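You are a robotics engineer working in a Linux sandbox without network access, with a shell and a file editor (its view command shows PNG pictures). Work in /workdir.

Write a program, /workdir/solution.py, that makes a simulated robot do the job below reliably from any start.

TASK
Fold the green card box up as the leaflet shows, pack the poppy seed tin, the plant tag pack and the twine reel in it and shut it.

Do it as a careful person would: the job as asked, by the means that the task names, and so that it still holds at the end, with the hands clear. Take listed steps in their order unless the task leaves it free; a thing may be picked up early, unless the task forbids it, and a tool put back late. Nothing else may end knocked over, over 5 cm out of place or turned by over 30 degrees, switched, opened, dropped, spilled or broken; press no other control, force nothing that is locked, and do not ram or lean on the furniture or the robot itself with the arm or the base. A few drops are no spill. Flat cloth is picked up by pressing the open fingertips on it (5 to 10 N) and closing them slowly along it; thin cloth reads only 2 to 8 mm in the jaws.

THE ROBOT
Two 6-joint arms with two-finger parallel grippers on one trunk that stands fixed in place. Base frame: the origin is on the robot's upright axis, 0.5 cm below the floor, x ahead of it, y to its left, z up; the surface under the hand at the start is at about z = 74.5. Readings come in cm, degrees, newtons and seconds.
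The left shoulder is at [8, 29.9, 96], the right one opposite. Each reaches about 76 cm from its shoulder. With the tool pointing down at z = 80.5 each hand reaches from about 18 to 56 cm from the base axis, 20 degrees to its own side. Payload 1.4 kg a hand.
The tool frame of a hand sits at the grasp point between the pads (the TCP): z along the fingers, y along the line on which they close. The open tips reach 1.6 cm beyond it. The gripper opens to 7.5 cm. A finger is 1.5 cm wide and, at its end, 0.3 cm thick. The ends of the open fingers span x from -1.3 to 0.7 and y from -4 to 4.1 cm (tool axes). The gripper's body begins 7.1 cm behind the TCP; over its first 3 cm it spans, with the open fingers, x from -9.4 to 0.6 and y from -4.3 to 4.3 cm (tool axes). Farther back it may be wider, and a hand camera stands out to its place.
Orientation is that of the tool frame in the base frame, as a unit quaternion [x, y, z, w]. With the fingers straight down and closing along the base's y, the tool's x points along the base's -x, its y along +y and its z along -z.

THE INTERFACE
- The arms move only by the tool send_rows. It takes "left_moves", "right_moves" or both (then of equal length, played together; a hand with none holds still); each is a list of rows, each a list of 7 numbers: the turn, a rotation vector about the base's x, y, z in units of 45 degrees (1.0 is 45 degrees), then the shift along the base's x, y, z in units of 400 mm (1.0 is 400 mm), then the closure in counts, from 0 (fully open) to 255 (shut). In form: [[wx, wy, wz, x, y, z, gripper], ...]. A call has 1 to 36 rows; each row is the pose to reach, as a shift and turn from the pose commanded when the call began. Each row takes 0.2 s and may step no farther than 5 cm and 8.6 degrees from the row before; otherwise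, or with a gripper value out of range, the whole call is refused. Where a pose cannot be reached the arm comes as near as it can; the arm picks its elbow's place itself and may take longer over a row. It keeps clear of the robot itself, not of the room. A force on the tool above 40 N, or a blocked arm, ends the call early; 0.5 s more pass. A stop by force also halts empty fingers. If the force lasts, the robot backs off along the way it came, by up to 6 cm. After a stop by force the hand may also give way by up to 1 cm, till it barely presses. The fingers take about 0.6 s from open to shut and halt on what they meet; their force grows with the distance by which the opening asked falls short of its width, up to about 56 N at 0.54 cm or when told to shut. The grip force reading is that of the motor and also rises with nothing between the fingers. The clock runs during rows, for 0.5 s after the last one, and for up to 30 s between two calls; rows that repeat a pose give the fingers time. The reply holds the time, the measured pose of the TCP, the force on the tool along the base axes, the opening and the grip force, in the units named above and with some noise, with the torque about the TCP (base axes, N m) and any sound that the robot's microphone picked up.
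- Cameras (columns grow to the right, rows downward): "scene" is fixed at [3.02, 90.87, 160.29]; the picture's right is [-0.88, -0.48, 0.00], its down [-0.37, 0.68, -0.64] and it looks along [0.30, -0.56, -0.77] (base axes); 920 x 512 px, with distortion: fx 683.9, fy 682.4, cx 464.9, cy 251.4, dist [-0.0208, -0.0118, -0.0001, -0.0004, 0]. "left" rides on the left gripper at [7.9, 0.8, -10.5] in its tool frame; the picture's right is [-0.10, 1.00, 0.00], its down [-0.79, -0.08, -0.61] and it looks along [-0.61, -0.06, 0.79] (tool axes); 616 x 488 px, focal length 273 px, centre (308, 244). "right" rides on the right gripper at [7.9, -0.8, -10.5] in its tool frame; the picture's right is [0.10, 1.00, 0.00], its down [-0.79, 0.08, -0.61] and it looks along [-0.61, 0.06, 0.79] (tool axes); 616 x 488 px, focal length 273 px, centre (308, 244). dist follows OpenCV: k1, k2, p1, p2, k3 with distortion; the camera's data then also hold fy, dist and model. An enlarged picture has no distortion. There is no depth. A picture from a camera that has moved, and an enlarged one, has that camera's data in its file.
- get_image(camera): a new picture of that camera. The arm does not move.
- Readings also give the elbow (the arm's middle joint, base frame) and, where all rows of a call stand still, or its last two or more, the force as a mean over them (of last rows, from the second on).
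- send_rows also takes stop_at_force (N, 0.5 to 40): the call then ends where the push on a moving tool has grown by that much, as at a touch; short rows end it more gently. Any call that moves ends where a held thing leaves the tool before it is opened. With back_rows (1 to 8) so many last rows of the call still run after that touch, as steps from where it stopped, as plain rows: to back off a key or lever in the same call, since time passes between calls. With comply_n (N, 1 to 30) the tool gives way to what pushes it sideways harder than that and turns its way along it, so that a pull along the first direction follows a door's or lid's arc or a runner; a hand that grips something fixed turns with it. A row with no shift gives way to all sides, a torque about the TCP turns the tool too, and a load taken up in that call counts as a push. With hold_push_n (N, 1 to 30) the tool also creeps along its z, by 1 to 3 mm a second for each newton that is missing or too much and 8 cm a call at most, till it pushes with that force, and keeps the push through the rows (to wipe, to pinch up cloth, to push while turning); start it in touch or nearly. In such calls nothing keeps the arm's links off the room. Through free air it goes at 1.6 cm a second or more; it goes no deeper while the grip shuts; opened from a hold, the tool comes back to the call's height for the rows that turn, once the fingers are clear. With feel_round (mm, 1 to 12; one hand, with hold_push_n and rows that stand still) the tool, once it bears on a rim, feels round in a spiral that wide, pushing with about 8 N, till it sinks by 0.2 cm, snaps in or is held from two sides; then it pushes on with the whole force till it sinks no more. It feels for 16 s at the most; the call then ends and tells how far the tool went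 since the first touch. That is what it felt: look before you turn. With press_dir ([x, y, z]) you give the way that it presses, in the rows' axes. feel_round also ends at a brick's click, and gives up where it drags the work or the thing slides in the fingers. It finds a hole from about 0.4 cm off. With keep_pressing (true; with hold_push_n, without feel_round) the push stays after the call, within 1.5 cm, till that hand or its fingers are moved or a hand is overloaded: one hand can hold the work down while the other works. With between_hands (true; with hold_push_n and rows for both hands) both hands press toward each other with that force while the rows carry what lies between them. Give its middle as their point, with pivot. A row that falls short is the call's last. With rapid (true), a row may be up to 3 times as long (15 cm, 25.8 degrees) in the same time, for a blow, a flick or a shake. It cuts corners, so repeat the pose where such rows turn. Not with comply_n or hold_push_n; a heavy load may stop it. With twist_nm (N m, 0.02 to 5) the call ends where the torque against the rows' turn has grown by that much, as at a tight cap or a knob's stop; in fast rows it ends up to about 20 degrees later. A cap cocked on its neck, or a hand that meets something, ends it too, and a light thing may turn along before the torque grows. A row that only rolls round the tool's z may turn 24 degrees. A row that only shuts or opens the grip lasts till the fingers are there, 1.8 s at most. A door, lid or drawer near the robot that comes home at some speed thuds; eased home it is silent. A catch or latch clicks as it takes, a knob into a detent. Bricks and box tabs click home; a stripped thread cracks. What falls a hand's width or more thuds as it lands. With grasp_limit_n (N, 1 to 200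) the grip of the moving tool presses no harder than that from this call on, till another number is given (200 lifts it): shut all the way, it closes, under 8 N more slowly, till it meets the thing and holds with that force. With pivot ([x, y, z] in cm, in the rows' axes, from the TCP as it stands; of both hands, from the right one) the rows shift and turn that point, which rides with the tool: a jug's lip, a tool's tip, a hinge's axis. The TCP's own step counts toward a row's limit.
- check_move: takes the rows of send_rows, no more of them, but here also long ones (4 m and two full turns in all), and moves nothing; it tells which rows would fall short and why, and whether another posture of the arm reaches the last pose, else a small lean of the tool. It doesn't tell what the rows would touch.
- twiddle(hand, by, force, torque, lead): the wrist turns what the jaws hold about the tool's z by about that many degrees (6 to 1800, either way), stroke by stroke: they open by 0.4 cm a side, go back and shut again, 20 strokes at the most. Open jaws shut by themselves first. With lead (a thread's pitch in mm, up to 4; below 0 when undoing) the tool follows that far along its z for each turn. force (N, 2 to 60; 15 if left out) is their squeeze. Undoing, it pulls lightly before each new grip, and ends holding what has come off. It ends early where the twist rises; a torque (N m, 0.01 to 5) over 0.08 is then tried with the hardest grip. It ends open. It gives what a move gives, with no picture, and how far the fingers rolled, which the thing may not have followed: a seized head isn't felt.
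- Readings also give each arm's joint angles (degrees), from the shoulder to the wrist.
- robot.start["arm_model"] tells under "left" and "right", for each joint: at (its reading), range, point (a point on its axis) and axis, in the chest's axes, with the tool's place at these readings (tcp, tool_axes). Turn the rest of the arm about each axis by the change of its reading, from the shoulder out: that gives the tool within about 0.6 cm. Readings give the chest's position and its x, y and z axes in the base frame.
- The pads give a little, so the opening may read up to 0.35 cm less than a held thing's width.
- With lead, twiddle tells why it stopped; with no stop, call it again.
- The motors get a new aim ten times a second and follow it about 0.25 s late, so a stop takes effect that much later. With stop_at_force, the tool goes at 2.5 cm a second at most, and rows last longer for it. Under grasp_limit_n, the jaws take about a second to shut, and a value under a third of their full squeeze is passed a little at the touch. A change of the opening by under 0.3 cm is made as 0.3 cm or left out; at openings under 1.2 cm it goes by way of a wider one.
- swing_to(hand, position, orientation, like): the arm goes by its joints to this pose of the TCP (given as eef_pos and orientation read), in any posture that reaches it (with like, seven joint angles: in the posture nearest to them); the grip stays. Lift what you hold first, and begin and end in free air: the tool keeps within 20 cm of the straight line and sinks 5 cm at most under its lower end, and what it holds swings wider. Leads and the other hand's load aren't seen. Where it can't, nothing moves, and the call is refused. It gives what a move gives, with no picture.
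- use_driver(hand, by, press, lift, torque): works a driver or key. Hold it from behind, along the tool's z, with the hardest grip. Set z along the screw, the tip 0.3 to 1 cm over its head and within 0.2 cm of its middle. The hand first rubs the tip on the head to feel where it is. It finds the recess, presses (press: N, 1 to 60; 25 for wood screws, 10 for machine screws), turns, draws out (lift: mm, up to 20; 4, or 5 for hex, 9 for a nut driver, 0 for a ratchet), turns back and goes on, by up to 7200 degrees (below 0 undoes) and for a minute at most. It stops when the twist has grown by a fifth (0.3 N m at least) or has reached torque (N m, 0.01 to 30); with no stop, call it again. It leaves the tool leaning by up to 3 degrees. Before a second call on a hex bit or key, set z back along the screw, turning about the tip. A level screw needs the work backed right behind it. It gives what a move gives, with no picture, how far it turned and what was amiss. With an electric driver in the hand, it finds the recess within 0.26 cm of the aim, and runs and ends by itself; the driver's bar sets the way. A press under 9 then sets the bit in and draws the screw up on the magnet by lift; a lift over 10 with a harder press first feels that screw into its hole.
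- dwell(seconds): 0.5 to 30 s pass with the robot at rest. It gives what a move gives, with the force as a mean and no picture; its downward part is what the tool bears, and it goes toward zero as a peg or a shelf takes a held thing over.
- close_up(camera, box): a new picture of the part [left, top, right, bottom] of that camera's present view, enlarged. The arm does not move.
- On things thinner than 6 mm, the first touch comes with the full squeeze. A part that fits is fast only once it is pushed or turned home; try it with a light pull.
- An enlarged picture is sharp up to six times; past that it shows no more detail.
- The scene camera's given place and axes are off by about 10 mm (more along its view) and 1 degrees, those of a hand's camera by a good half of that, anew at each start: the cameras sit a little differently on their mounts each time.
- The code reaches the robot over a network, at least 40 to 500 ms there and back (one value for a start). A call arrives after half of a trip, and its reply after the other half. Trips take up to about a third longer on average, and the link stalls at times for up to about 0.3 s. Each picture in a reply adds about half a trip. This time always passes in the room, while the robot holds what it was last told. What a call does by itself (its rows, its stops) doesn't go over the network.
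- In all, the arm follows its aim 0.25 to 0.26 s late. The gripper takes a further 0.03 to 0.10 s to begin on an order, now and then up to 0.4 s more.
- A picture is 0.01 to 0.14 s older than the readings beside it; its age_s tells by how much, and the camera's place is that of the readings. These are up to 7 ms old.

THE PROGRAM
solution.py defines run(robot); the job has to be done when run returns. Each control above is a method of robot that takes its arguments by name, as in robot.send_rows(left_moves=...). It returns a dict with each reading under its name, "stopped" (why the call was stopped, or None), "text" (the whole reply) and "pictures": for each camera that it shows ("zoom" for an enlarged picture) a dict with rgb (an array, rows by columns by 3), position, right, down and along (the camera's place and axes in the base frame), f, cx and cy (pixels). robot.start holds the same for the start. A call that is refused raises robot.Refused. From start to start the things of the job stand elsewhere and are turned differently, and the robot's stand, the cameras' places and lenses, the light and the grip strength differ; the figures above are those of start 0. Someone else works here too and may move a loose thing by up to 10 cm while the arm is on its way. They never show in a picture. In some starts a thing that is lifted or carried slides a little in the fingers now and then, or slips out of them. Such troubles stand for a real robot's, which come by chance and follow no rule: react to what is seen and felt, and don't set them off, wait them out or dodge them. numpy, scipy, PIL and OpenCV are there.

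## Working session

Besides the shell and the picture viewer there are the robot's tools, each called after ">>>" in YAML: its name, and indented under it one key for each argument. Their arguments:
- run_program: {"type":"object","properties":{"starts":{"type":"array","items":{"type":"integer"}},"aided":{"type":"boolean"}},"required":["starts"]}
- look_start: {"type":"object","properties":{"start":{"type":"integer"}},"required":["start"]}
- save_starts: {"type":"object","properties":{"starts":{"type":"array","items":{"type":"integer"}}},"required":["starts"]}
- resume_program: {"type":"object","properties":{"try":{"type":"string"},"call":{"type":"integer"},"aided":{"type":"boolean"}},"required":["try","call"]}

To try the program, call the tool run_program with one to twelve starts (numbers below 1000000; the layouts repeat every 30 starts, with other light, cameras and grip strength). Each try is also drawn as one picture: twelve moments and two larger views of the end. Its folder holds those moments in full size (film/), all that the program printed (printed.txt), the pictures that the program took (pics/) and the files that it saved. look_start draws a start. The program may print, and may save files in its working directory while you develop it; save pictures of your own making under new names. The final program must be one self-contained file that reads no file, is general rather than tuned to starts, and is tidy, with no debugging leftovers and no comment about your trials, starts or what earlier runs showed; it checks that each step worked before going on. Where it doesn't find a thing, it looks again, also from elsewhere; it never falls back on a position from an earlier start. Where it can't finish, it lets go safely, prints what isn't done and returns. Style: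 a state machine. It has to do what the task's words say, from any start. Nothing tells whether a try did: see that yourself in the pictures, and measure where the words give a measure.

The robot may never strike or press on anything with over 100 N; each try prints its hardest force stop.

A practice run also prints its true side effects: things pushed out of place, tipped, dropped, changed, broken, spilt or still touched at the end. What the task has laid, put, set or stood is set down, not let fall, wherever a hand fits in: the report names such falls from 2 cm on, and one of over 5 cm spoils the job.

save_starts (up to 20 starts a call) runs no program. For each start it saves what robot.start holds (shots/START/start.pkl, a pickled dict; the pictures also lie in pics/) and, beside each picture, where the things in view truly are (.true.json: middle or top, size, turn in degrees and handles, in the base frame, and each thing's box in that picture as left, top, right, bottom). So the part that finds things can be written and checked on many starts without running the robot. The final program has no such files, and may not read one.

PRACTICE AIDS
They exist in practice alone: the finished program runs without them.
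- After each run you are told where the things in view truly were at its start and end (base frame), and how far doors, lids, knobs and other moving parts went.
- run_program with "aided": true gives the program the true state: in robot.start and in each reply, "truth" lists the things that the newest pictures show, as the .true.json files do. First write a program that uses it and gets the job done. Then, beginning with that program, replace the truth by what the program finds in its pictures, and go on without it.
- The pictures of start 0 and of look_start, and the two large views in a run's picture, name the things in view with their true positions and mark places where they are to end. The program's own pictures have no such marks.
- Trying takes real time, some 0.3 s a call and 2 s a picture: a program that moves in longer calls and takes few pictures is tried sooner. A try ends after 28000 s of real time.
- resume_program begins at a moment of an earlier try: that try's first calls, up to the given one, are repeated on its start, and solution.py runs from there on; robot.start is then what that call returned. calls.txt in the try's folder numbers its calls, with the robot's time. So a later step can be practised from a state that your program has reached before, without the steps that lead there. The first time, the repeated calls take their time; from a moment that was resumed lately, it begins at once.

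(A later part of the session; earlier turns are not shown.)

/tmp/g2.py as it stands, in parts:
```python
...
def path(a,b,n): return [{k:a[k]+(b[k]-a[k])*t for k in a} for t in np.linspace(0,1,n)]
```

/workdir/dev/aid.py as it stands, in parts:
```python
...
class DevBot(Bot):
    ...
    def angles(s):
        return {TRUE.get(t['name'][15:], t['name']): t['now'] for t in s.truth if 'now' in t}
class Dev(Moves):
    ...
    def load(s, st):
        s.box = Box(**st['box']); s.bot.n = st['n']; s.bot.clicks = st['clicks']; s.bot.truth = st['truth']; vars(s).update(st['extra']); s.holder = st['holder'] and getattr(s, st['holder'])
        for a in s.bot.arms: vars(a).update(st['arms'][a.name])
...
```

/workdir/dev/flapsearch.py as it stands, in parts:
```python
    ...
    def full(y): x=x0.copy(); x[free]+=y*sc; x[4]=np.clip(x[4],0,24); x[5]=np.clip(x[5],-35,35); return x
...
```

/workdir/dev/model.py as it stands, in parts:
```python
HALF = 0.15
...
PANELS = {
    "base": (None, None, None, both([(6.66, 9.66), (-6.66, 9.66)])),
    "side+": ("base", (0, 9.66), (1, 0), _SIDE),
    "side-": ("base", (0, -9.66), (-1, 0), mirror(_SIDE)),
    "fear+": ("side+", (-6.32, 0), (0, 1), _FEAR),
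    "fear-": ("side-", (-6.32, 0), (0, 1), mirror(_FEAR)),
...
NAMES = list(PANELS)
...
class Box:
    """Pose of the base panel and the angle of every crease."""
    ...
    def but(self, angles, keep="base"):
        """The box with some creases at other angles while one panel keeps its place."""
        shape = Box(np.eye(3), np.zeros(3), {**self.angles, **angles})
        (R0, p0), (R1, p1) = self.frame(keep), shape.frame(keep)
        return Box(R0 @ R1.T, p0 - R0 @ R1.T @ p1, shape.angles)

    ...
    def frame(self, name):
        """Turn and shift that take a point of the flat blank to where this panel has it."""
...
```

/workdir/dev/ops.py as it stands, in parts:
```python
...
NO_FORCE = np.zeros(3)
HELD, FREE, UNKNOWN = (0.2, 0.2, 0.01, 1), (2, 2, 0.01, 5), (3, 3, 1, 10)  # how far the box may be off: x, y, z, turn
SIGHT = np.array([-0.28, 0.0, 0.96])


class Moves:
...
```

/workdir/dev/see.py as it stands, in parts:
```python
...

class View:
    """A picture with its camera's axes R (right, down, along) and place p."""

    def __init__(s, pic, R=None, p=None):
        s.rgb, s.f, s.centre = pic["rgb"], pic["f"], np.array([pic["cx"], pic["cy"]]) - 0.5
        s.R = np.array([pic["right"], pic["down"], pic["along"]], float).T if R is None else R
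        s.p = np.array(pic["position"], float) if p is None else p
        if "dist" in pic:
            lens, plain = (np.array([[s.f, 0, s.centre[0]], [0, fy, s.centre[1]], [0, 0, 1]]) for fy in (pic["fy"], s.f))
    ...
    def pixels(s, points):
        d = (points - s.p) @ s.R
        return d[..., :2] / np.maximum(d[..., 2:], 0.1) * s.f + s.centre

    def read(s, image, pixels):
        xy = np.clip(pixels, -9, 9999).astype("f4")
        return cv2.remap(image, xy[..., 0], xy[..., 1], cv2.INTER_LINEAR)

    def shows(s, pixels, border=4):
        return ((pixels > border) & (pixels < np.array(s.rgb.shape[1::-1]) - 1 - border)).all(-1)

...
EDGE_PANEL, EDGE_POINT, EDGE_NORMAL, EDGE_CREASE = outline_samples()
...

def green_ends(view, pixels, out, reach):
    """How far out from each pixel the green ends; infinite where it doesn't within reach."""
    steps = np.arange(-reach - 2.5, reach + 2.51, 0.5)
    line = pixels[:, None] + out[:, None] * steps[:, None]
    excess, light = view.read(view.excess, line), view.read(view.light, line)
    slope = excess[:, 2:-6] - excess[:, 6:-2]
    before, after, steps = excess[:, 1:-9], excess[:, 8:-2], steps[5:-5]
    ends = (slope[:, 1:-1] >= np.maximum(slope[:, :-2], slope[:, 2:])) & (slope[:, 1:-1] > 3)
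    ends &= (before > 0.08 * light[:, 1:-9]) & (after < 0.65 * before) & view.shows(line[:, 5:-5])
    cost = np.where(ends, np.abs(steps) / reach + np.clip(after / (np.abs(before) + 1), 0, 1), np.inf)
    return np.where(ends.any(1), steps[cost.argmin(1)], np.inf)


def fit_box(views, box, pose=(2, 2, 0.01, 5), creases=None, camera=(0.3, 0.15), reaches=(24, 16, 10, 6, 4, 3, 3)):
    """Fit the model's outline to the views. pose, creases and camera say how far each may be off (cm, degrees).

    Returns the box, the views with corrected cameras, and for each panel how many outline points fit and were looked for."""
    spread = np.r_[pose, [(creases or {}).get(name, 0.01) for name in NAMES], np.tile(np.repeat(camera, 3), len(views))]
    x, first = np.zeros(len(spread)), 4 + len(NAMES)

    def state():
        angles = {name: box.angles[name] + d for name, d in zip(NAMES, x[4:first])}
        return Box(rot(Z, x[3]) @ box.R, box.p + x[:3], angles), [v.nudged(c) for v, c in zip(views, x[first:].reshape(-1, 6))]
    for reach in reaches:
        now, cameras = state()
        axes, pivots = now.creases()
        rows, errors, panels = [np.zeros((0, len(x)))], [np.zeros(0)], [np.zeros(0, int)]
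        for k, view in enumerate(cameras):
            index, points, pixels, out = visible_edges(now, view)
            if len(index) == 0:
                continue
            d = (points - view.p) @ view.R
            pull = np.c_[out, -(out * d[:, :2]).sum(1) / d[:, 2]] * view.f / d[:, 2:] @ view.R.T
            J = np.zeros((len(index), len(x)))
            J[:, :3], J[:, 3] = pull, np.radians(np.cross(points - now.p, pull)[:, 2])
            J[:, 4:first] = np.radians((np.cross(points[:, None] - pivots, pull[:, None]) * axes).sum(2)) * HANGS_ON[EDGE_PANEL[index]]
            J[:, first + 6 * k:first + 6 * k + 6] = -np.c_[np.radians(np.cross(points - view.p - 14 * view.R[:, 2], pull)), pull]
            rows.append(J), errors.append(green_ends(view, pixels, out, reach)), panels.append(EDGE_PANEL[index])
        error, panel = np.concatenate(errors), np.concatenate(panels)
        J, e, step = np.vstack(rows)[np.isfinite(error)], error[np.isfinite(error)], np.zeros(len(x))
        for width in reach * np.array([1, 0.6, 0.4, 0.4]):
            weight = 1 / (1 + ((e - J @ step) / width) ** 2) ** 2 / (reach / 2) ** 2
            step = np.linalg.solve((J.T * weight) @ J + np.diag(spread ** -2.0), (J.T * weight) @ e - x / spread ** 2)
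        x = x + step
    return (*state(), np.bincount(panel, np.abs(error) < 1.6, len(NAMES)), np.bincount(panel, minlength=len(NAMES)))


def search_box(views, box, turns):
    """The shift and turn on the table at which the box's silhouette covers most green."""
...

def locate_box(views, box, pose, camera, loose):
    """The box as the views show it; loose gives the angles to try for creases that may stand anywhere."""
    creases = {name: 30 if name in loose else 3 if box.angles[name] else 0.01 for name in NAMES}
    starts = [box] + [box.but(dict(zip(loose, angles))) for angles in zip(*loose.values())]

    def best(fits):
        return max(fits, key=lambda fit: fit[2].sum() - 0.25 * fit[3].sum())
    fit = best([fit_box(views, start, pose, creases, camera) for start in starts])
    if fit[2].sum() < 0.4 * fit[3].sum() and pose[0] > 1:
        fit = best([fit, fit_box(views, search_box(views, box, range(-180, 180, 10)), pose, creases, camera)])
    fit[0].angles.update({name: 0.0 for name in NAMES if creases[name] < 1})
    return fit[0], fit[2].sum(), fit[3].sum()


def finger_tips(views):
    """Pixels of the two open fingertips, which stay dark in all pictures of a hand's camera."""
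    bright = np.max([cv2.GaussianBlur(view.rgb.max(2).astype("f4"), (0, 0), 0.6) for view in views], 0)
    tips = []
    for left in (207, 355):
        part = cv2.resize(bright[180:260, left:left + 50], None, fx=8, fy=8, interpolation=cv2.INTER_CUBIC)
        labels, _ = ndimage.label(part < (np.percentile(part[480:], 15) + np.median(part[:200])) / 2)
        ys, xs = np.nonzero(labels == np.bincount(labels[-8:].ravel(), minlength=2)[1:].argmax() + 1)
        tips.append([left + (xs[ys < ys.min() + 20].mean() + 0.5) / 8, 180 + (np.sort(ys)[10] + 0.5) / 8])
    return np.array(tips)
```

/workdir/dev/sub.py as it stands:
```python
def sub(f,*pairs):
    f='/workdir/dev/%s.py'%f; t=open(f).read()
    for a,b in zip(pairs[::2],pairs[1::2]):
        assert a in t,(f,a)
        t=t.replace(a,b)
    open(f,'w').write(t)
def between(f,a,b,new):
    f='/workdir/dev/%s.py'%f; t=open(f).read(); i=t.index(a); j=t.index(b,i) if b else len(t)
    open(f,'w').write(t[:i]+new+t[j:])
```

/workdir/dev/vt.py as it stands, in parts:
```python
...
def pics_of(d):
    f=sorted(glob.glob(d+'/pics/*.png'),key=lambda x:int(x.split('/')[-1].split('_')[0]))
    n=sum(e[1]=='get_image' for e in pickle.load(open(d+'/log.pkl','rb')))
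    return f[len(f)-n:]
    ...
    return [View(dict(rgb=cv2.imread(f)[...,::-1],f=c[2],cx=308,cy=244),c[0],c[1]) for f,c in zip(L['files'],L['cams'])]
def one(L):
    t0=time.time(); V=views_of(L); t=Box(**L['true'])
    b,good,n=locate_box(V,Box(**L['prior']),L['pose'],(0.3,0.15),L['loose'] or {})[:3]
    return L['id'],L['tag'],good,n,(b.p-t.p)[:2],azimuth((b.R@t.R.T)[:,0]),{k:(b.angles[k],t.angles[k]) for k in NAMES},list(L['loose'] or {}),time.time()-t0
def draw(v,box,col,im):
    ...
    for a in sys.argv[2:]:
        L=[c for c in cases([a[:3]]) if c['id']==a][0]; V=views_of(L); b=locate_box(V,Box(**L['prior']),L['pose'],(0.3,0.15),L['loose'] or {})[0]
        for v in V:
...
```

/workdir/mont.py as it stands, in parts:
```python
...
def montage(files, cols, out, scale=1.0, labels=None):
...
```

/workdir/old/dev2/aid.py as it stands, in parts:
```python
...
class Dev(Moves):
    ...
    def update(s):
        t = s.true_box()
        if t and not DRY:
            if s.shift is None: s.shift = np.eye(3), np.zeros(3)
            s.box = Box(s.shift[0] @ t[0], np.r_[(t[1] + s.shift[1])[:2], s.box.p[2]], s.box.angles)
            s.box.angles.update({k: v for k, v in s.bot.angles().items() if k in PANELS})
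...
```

View /workdir/m.png

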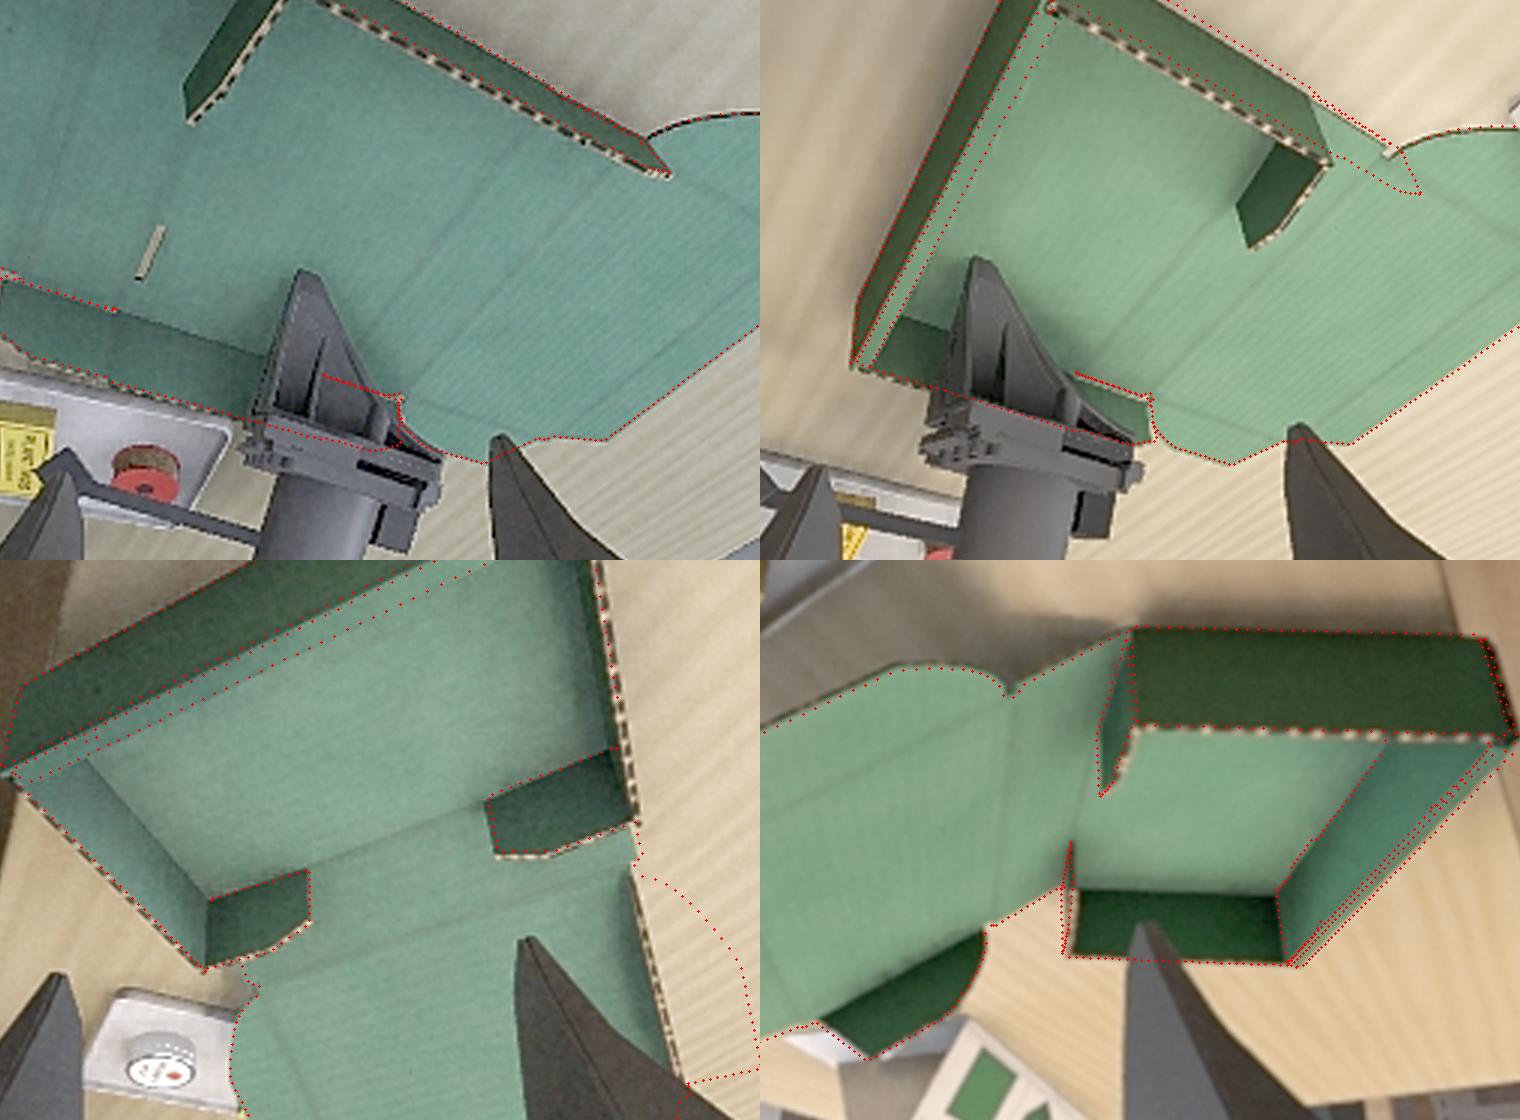

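```bash
cd /workdir/dev; cp see.py ../old/see_v1.py; cat > /tmp/e.py <<'EOF'
from sub import *
between('see','def green_ends','def fit_box','''def face_ends(view, pixels, out, reach):
    """How far out from each pixel the green ends or changes its shade; infinite where it doesn't within reach."""
    steps = np.arange(-reach - 2.5, reach + 2.51, 0.5)
    line = pixels[:, None] + out[:, None] * steps[:, None]
    excess, light = view.read(view.excess, line), view.read(view.light, line)

    def peaks(slope, least):
        return (slope[:, 1:-1] >= np.maximum(slope[:, :-2], slope[:, 2:])) & (slope[:, 1:-1] > least)
    green, before, after, steps = excess > 0.08 * light, excess[:, 1:-9], excess[:, 8:-2], steps[5:-5]
    ends = peaks(excess[:, 2:-6] - excess[:, 6:-2], 3) & (after < 0.65 * before)
    shades = peaks(np.abs(light[:, 2:-6] - light[:, 6:-2]), 0.12 * light[:, 5:-5]) & green[:, 9:-1]
    cost = np.minimum(np.where(ends, np.clip(after / (np.abs(before) + 1), 0, 1), np.inf), np.where(shades, 0.4, np.inf))
    cost = np.where(green[:, 1:-9] & view.shows(line[:, 5:-5]), cost + np.abs(steps) / reach, np.inf)
    return np.where(np.isfinite(cost).any(1), steps[cost.argmin(1)], np.inf)


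def face_map(box, view):
    """For every second pixel of a view, the number of the panel that it should show, or -1."""
    shape = view.light[::2, ::2].shape
    faces, nearest = np.full(shape, -1), np.full(shape, np.inf)
    for k, name in enumerate(NAMES):
        R, p = box.frame(name)
        p = p + R[:, 2] * math.copysign(HALF, (view.p - p) @ R[:, 2])
        corners = view.pixels(p + np.array(PANELS[name][3]) @ R[:, :2].T)
        rows, columns = np.nonzero(cv2.fillPoly(np.zeros(shape, "u1"), [np.round(corners * 4).astype("i4")], 1, shift=3))
        rays = np.c_[(np.c_[columns, rows] * 2 - view.centre) / view.f, np.ones(len(rows))] @ view.R.T
        depth = np.abs((p - view.p) @ R[:, 2] / (rays @ R[:, 2] + 1e-9))
        nearer = depth < nearest[rows, columns]
        faces[rows[nearer], columns[nearer]], nearest[rows[nearer], columns[nearer]] = k, depth[nearer]
    return faces


def mismatch(box, views):
    """How many pixels speak against this box: green beside it, no green on it, or uneven shade within a panel."""
    total = 0.0
    for view in views:
        faces, light = face_map(box, view), view.light[::2, ::2]
        green = view.excess[::2, ::2] > 0.08 * light
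        total += (green & (faces < 0)).sum() + (~green & (faces >= 0) & (light > 90)).sum()
        for k in np.unique(faces[green & (faces >= 0)]):
            shade = np.log(light[green & (faces == k)])
            total += np.minimum(((shade - np.median(shade)) / 0.5) ** 2, 0.8).sum()
    return total


''')
sub('see','green_ends(view','face_ends(view','return max(fits, key=lambda fit: fit[2].sum() - 0.25 * fit[3].sum())','return min(fits, key=lambda fit: mismatch(*fit[:2]) - fit[2].sum() + 0.4 * fit[3].sum())')
EOF
PYTHONPATH=. python3 /tmp/e.py; cd ..; OMP_NUM_THREADS=1 python3 dev/vt.py | cut -c1-150
```

```text
068_25:14 front_wall 283/610 [0.1 0.1] -0.2 front 103/52 top 79/52 inner 100/60
069_25:12 front_tabs 994/1129 [-0.1 -0.1] -0.1 top 56/88 inner 125/91
069_28:16 front_tabs 928/1305 [-0.1 -0.1] -0.2 top 54/94 inner 97/85
073_4:0 front_tabs 869/1119 [-0.2  0. ] 0.0 top -5/91 inner 163/89
077_4:2 left_wing 765/1012 [-0.1  0. ] 0.0 wing+ 106/94
077_4:10 lid 335/533 [-0.1  0.3] -0.5 tuck 138/95
077_4:11 lid 301/566 [-0.   0.4] -1.2 tuck 91/59
077_4:12 lid 323/645 [-0.   0.4] -1.0 front 77/89 tuck 84/26
077_4:13 finish 504/904 [-0.1  0.1] 0.2 lid 90/52
078_4:1 lid 414/574 [-0.2  0.3] -0.6 back 89/48 lid 94/42 tuck 65/78
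078_4:2 lid 385/572 [-0.1  0.3] -0.5 back 87/48 lid 95/42
079_4:1 lid 218/396 [0.  0.5] -0.8 tuck 53/93
079_4:2 lid 417/592 [0.2 0.7] -0.9 
158 pos [0.2  0.33 0.69] loose [ 0.9  1.9 12.2] share [0.52 0.72 0.84] t 0.14
```

```bash
cd /workdir/dev; cat > /tmp/e.py <<'EOF'
from sub import *
between('see','def locate_box','def finger_tips','''def locate_box(views, box, pose, camera, shapes):
    """The box as the views show it, and the share of its outline that fits.

    shapes are other crease angles to start from; the creases named in them may stand anywhere."""
    loose = [name for name in NAMES if any(name in shape for shape in shapes)]
    creases = {name: 20 if name in loose else 3 if box.angles[name] else 0.01 for name in NAMES}

    def fit(start, reaches=(24, 16, 10, 6, 4, 3, 3)):
        found, cameras, fitting, sought = fit_box(views, start, pose, creases, camera, reaches)
        return mismatch(found, cameras) - fitting + 0.4 * sought, found, cameras, fitting / max(sought, 100)

    def best(*fits):
        return min(fits, key=lambda one: one[0])
    result = best(*[fit(box.but(shape)) for shape in ({}, *shapes)])
    if result[3] < 0.65:
        pose = np.maximum(pose, FREE)
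        result = best(result, *[fit(search_box(views, box.but(shape), range(-180, 180, 10))) for shape in ({}, *shapes)])
    for name in loose:
        trials = [result[1].but({name: angle}) for angle in range(2, 150, 6)]
        result = best(result, fit(min(trials, key=lambda trial: mismatch(trial, result[2])), (6, 4, 3, 3)))
    result[1].angles.update({name: 0.0 for name in NAMES if creases[name] < 1})
    return result[1], result[3]


''')
sub('see','''and for each panel how many outline points fit and were looked for''','and how many outline points fit and were looked for',
'rows, errors, panels = [np.zeros((0, len(x)))], [np.zeros(0)], [np.zeros(0, int)]','rows, errors = [np.zeros((0, len(x)))], [np.zeros(0)]',
'rows.append(J), errors.append(face_ends(view, pixels, out, reach)), panels.append(EDGE_PANEL[index])','rows.append(J)\n            errors.append(face_ends(view, pixels, out, reach))',
'error, panel = np.concatenate(errors), np.concatenate(panels)','error = np.concatenate(errors)',
'return (*state(), np.bincount(panel, np.abs(error) < 1.6, len(NAMES)), np.bincount(panel, minlength=len(NAMES)))','return (*state(), (np.abs(error) < 1.6).sum(), len(error))',
'class View:','HELD, FREE, UNKNOWN = (0.2, 0.2, 0.01, 1), (2, 2, 0.01, 5), (3, 3, 1, 10)  # how far the box may be off: x, y, z, turn\n\n\nclass View:')
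sub('ops','HELD, FREE, UNKNOWN = (0.2, 0.2, 0.01, 1), (2, 2, 0.01, 5), (3, 3, 1, 10)  # how far the box may be off: x, y, z, turn\n','')
sub('vt',"b,good,n=locate_box(V,Box(**L['prior']),L['pose'],(0.3,0.15),L['loose'] or {})[:3]","b,good=locate_box(V,Box(**L['prior']),L['pose'],(0.3,0.15),shapes(L)); good*=100; n=100",
"L['loose'] or {})[0]","shapes(L))[0]","list(L['loose'] or {})","{k for s in shapes(L) for k in s}",
"def one(L):","""def shapes(L):
    l=L['loose'] or {}
    if not isinstance(l,dict): return l
    if L['tag'] in('lid','finish'): return [dict(back=48,lid=40,tuck=78),dict(back=86,lid=55,tuck=60)]
    if L['id']=='068_25:14' or 'top' in l: return [dict(front=52,top=52,inner=60),dict(front=45,top=10,inner=5)]
    return [{k:2} for k in l]
def one(L):""")
EOF
PYTHONPATH=. python3 /tmp/e.py; cd ..; OMP_NUM_THREADS=1 python3 dev/vt.py | cut -c1-150
```

```text
069_25:12 front_tabs 88/100 [-0.  -0.1] -0.1 top 60/88
069_28:16 front_tabs 71/100 [-0.1 -0.1] -0.2 top 57/94 inner 94/85
073_4:0 front_tabs 75/100 [-0.2  0.1] -0.0 top 59/91
076_4:7 left_wing 77/100 [-0.1  0. ] 0.1 wing+ 104/94
077_4:2 left_wing 73/100 [-0.1  0. ] 0.1 wing+ 106/94
077_4:12 lid 60/100 [-0.2  0.3] -0.9 front 77/89 tuck 14/26
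077_4:13 finish 78/100 [-0.1  0.2] 0.3 back 50/86 tuck 44/36
078_4:1 lid 70/100 [-0.1  0.4] -0.5 tuck 152/78
079_4:1 lid 65/100 [0.  0.5] -0.8 tuck 129/93
079_4:2 lid 72/100 [0.  0.6] -0.7 front 104/89 lid 107/93
079_4:3 finish 83/100 [-0.1  0.2] 0.1 tuck 116/87
158 pos [0.21 0.34 0.65] loose [1.  1.9 7.1] share [0.57 0.74 0.84] t 0.3
```

```bash
cd /workdir; cat > /tmp/g.py <<'EOF'
import sys; sys.argv=['']; __name__='x'
exec(open('dev/vt.py').read()); sys.path.insert(0,'.'); from mont import montage
ims=[];lab=[]
for d in sorted(glob.glob('runs/06[6-9]*')+glob.glob('runs/072*')):
    if not os.path.exists(d+'/log.pkl'): continue
    P=pics_of(d); L=[e for e in pickle.load(open(d+'/log.pkl','rb')) if e[1]=='get_image']
    f=[f for f,e in zip(P,L) if e[2]=='find_tray']
    if f and d[9:] not in lab: ims.append(cv2.imread(f[-1])[:260,90:530]); lab.append(d[9:])
d='runs/077_start4'; P=pics_of(d); L=[e for e in pickle.load(open(d+'/log.pkl','rb')) if e[1]=='get_image']
f=[f for f,e in zip(P,L) if e[2]=='goods' and 'right' in f]
for k in (2,3,6,7,10,11): ims.append(cv2.imread(f[k])[40:300,90:530]); lab.append('077')
montage(ims[-12:],3,'m.png',1,lab[-12:])
EOF
python3 /tmp/g.py && echo ok
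```

```text
ok
```

View /workdir/m.png

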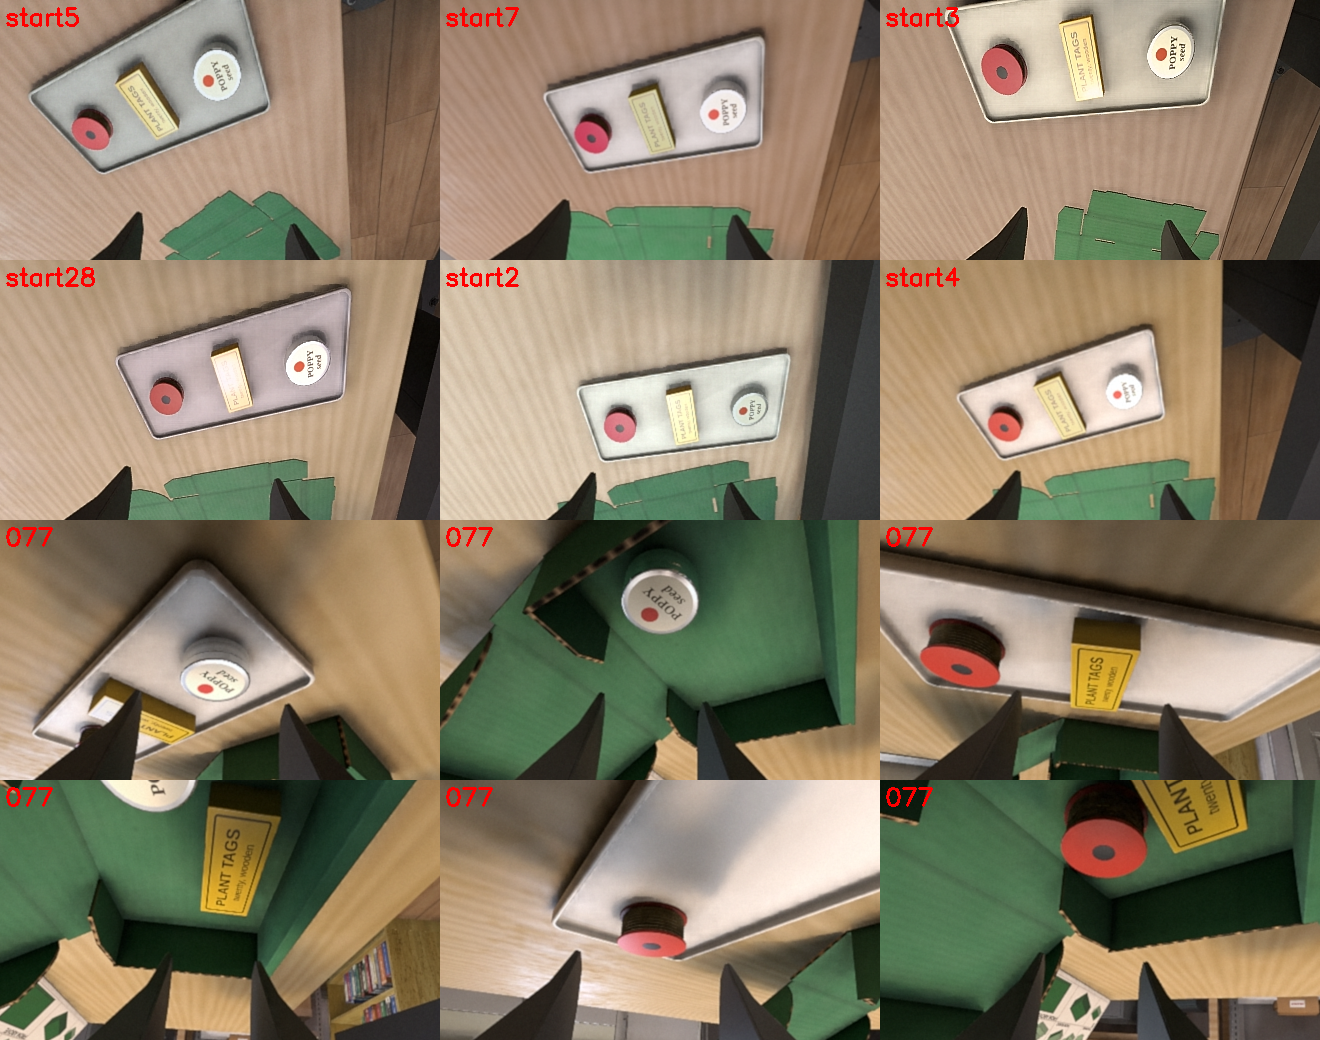

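```bash
cd /workdir; sed -i "s/'cal'\*cal/'cal'*int(cal)/" dev/gt.py; ALL=1 OMP_NUM_THREADS=1 python3 dev/gt.py 2>&1 | tr -s ' ' | cut -c1-130 | tail -40
```

```text
066_5/014_right [0.96 1.57] tin [2.1 1. ] -0.1 pack [2.5 2.3] 3 reel [3.3 3. ] 0.3 0.3s
066_7/013_right [0.94 1.52] tin [-0.5 -0.1] -0.1 pack [-0.5 -0.6] -3 reel [-0.3 -1.4] -0.1 0.3s
067_25/013_right [0.98 1.62] tin [ 1.5 -1.3] -0.4 pack [ 1.3 -0. ] 6 reel [1. 0.3] -0.2 0.3s
067_3/014_right [0.98 1.51] tin [-1.6 0.6] -0.2 pack [-1.7 0.2] -6 reel [-2.2 -0.9] -0.3 0.3s
068_25/013_right [0.98 1.61] tin [ 1.4 -1.4] -0.4 pack [ 1.1 -0.1] 6 reel [0.9 0.2] -0.2 0.3s
068_25/086_right cal [0.95 1.65] tin [ 0.2 -0.5] -0.4 pack [0.2 0.3] 1 reel [ 0.1 -0. ] -0.1 0.3s
068_28/013_right [0.98 1.59] tin [-0.1 -1.1] -0.2 pack [-0.3 -0.4] 3 reel [-0.4 -0.6] 0.0 0.3s
068_28/087_right cal [1. 1.61] tin [ 1. -0.8] -0.3 pack [ 0.8 -0. ] 3 reel [ 0.9 -0.1] 0.0 0.3s
068_5/014_right [1. 1.58] tin [2.2 0.9] -0.1 pack [2.5 2.3] 3 reel [3.2 2.9] 0.2 0.3s
068_5/332_right cal [0.98 1.5 ] tin [-0.6 -0.3] -0.2 pack [-0.5 -0. ] -2 reel [-0.7 -0.2] 0.0 0.3s
069_25/013_right [0.99 1.6 ] tin [ 1.6 -1.4] -0.4 pack [ 1.3 -0. ] 6 reel [1. 0.2] -0.2 0.3s
069_25/075_right cal [0.97 1.62] tin [ 0.3 -0.6] -0.4 pack [0.4 0.1] 1 reel [ 0.2 -0.2] -0.1 0.3s
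069_28/014_right [0.92 1.6 ] tin [-0.1 -1. ] -0.3 pack [-0.3 -0.4] 3 reel [-0.4 -0.6] 0.0 0.3s
069_28/077_right cal [0.99 1.63] tin [ 1. -0.9] -0.3 pack [ 0.8 -0. ] 3 reel [ 0.9 -0.1] 0.0 0.3s
069_5/014_right [1. 1.58] tin [2.2 0.9] -0.1 pack [2.5 2.3] 3 reel [3.4 3. ] 0.3 0.3s
069_5/154_right cal [0.97 1.67] tin [-0.6 -0.2] -0.2 pack [-0.7 -0. ] -2 reel [-0.7 -0.3] 0.0 0.3s
072_2/013_right [0.91 1.46] tin [0.1 2.2] -0.1 pack [-0.2 1.9] -3 reel [-0.4 1. ] -0.3 0.3s
072_2/075_right cal [0.87 1.42] tin [ 0.1 -0.4] -0.1 pack [ 0. -0.8] 2 reel [-0. -0.6] -0.3 0.3s
072_28/014_right [0.91 1.59] tin [-0.1 -1. ] -0.3 pack [-0.3 -0.4] 3 reel [-0.4 -0.6] 0.0 0.3s
072_28/076_right cal [1. 1.62] tin [ 0.7 -0.4] -0.2 pack [0.6 0.3] 3 reel [0.6 0.3] 0.0 0.3s
072_4/013_right [0.86 1.33] tin [-0.3 -0. ] -0.3 pack [-5.1 -7.6] -78 reel [-0.5 -1.7] -0.3 0.3s
072_4/080_right cal [0.72 1.6 ] tin [-0.5 -0.5] -0.1 pack [-0.5 -0.3] 2 reel [-0.6 -0.5] -0.2 0.3s
077_4/690_left cal [0.88 2.05] tin [-0.3 -0.4] -0.4 pack [-0.5 -0.3] 2 reel [-0.4 -0.4] -0.2 0.3s
077_4/691_right cal [0.94 2.25] tin [-0.5 -0.2] -0.3 pack [-0.9 -0.4] 2 reel [-0.6 -0.2] -0.2 0.3s
077_4/696_right cal [0.9 1.42] tin [-0.4 -0.3] -0.1 pack [-15.3 -6.6] 47 reel [-0.5 -0.3] -0.2 0.3s
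077_4/699_right cal [0.84 1.81] tin [-0.8 -0.2] -0.3 pack [-2. 3.] 7 0.3s
077_4/710_right cal [1. 1.49] tin [0. 0.3] -0.1 pack [1.8 8.5] 52 0.3s
077_4/713_right cal [1. 1.63] tin [-0.2 -0.3] -0.1 pack [1.2 2.2] 82 reel [-0.3 -0.1] -0.1 0.3s
077_4/714_left cal [0.91 1.47] tin [-0. 0.2] -0.4 pack [-24.7 19.4] 87 reel [ 0. -0.5] -0.3 0.3s
077_4/717_right cal [1. 1.49] tin [-0.4 -0.6] -0.1 pack [ 3.5 34.1] -38 reel [-0.7 -0.2] -0.2 0.3s
077_4/720_right cal [0. 2.18] pack [-0.3 -0.8] 2 reel [-0.7 -0.5] -0.2 0.3s
077_4/732_right cal [0.63 2.24] tin [-0.2 0.6] -0.3 pack [-0.3 0.6] 1 0.3s
077_4/735_right cal [1. 2.21] tin [-0.2 -0.2] -0.1 pack [-0.3 0. ] 1 reel [-0.3 -0.1] -0.1 0.3s
077_4/736_left cal [0. 2.3] pack [-0.3 0. ] 1 reel [ 0.1 -0.4] -0.2 0.3s
077_4/739_right cal [1. 1.43] tin [-0.4 -0.6] 0.0 pack [ -7.3 -28.4] 56 reel [-0.7 -0.4] -0.2 0.3s
077_4/742_right cal [0. 1.59] pack [13.3 20.2] 26 reel [-0.8 -0.3] -0.3 0.3s
077_4/753_right cal [0. 1.35] pack [14.6 18.3] -68 reel [0.1 0.7] 0.0 0.3s
077_4/756_right cal [1. 2.24] tin [-0.2 -0. ] -0.1 pack [-0.3 -0.1] -3 reel [-0.2 -0. ] -0.1 0.3s
077_4/757_left cal [0. 2.27] pack [-0. 0.3] 2 reel [-0.1 0.2] -0.2 0.3s
40
```

```bash
cd /workdir; cat > /tmp/g2.py <<'EOF'
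import sys; sys.argv=['']
src=open('dev/gt.py').read(); exec(src[:src.index('def go')]); sys.path.insert(0,'.'); from mont import montage
ims=[]
for c in C:
    f,foc,R,p,T,z,cal=c
    if not any(k in f for k in('072_start4/pics/013','/696_','/710_','/713_','/742_','072_start28/pics/076','072_start2/pics/075','066_start7/pics/013')): continue
    v=View(dict(rgb=cv2.imread(f)[...,::-1],f=foc,cx=308,cy=244),R,p); m=np.r_[np.mean([t[0] for t in T.values()],0)[:2],z+GOODS_TOP]
    st=np.arange(0,52,.1); top=v.read(v.rgb.astype('f4'),v.pixels(m-[26,26,0]+np.stack(np.meshgrid(st,st,0),-1)[:,:,0])); s,at,turn=pack_outline(top)
    r,g,b=cv2.split(cv2.GaussianBlur(top,(0,0),1.5)); deep=(g-b>.5*(g+20))&(r>g)&(r<1.6*g)
    im=np.ascontiguousarray(top[...,::-1].astype('u1')); im[deep]=(255,0,255); cv2.polylines(im,[cv2.boxPoints((tuple(at),(34,76),turn)).astype('i4')],True,(255,0,0),2); ims.append(im)
montage(ims,4,'m.png',.7)
EOF
python3 /tmp/g2.py && echo ok
```

```text
ok
```

View /workdir/m.png

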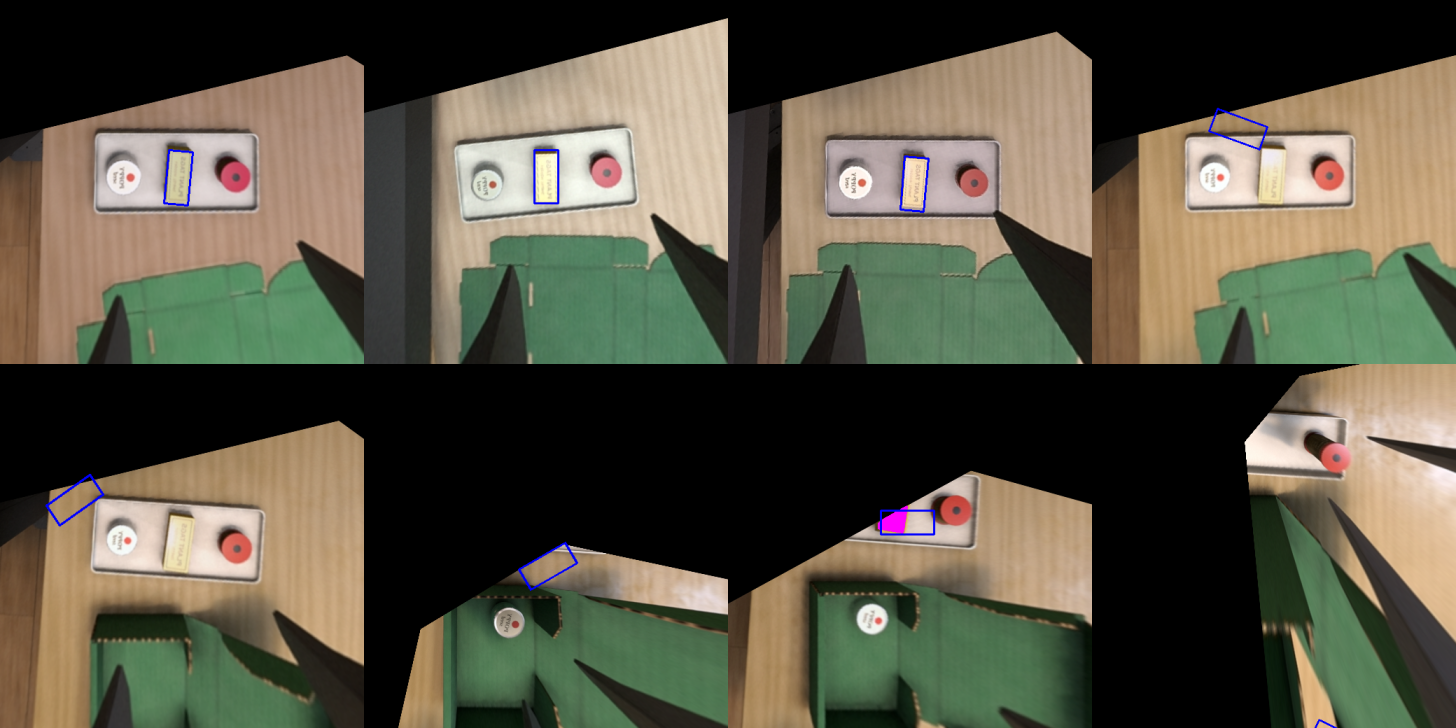

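```bash
cd /workdir/dev; cat > /tmp/e.py <<'EOF'
from sub import *
between('goods','def pack_outline','def find_goods','''def pack_outline(top):
    """The yellowish, lettered rectangle of the pack's size: how well it shows, its middle and the heading of its width."""
    shade = np.log(cv2.resize(top, None, fx=0.5, fy=0.5, interpolation=cv2.INTER_AREA) + 20)
    size, best = shade.shape[1::-1], (0, None, None)
    for turn in range(0, 180, 5):
        turning = cv2.getRotationMatrix2D((size[0] / 2, size[1] / 2), turn, 1)
        turned, sides = cv2.warpAffine(shade, turning, size, borderValue=(3, 3, 3)), []
        slopes = [np.square(np.gradient(turned, axis=axis)).max(2) for axis in (0, 1)]
        for axis, length, half, slack in ((1, (1, 30), 8, [0.2, 0, 0, 0, 0.2]), (0, (13, 1), 19, [0.2, 0.1, 0, 0, 0, 0.1, 0.2])):
            edge = cv2.blur(np.maximum(slopes[axis] - 6 * slopes[1 - axis], 0) / (slopes[axis] + 0.05 ** 2), length)
            edge = ndimage.grey_dilation(edge, structure=-np.expand_dims(slack, 1 - axis))
            sides += [np.roll(edge, half, axis), np.roll(edge, -half, axis)]
        red, green, blue = cv2.split(turned)
        warm = cv2.blur(((red > 4.3) & (red - green > -0.1) & (red - green < 0.5)).astype("f4"), (15, 34))
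        yellow = cv2.blur(green - blue, (17, 37)) - cv2.blur(green - blue, (29, 49))
        lettering = cv2.blur(sum(slopes) / (sum(slopes) + 0.04 ** 2), (8, 26))
        score = (np.min(sides, 0) + np.mean(sides, 0) + lettering + np.clip(5 * yellow, -1, 0.7)) * warm ** 2
        _, most, _, place = cv2.minMaxLoc(score)
        if most > best[0]:
            best = most, cv2.invertAffineTransform(turning) @ [*place, 1] * 2 + 0.5, turn
    return best


''')
sub('goods','score > 1.0','score > 2.0')
EOF
PYTHONPATH=. python3 /tmp/e.py; cd ..; ALL=1 OMP_NUM_THREADS=1 python3 dev/gt.py 2>&1 | tr -s ' ' | sed 's/ tin \[[^]]*\] [-0-9.]*//; s/ reel \[[^]]*\] [-0-9.]*//; s/_right//; s/pack//' | paste - - | cut -c1-130
```

```text
066_25/013 [0.98 2.21]  [ 1.1 -0.9] 6 0.3s	066_5/014 [0.96 2.31]  [2.5 1.7] 8 0.3s
066_7/013 [0.94 2.12]  [-0.7 -1. ] -3 0.3s	067_25/013 [0.98 2.21]  [ 1.2 -0.3] 6 0.3s
067_3/014 [0.98 2.09]  [-1.8 -0.4] -6 0.3s	068_25/013 [0.98 2.31]  [ 1. -0.3] 6 0.3s
068_25/086 cal [0.95 2.34]  [ 0.1 -0.3] 1 0.3s	068_28/013 [0.98 2.14]  [-0.3 -0.9] 3 0.3s
068_28/087 cal [1. 2.2]  [ 0.9 -0.6] 3 0.3s	068_5/014 [1. 2.29]  [2.7 2. ] 8 0.3s
068_5/332 cal [0.98 2.2 ]  [-0.7 -0.2] -2 0.3s	069_25/013 [0.99 2.26]  [ 1.3 -0.9] 6 0.3s
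069_25/075 cal [0.97 2.42]  [0.2 0.1] 1 0.3s	069_28/014 [0.92 2.23]  [-0.3 -0.9] 3 0.3s
069_28/077 cal [0.99 2.35]  [ 0.9 -0.6] 3 0.3s	069_5/014 [1. 2.33]  [2.5 1.7] 8 0.3s
069_5/154 cal [0.97 2.6 ]  [-0.9 -0.2] -2 0.3s	072_2/013 [0.91 2.19]  [-0.3 1.3] -3 0.3s
072_2/075 cal [0.87 1.96] MISS  0.3s	072_28/014 [0.91 2.21]  [-0.3 -0.9] 3 0.3s
072_28/076 cal [1. 2.43]  [0.4 0.1] 3 0.3s	072_4/013 [0.86 1.54] MISS  0.3s
072_4/080 cal [0.72 2.14]  [-0.7 -0.5] -3 0.3s	077_4/690_left cal [0.88 2.51]  [-0.7 -0.1] 2 0.3s
077_4/691 cal [0.94 2.93]  [-0.9 -0.4] 2 0.3s	077_4/696 cal [0.9 1.59] MISS  0.3s
077_4/699 cal [0.84 2.19]  [-4.2 -1.3] 2 0.3s	077_4/710 cal [1. 0.99] 0.3s
077_4/713 cal [1. 1.78] 0.3s	077_4/714_left cal [0.91 1.93] 0.3s
077_4/717 cal [1. 1.64] MISS  0.3s	077_4/720 cal [0. 3.03]  [-0.4 -0.6] 2 0.3s
077_4/732 cal [0.63 3.4 ]  [-0.3 0.6] 1 0.3s	077_4/735 cal [1. 3.08]  [-0.3 0. ] 1 0.3s
077_4/736_left cal [0. 3.29]  [-0.1 0.2] 1 0.3s	077_4/739 cal [1. 2.15]  [-0.1 -0.4] 1 0.3s
077_4/742 cal [0. 1.57] 0.3s	077_4/753 cal [0. 1.45] MISS  0.3s
077_4/756 cal [1. 3.12]  [-0.2 0. ] 2 0.3s	077_4/757_left cal [0. 3.16]  [0.1 0.3] -3 0.3s
40	
```

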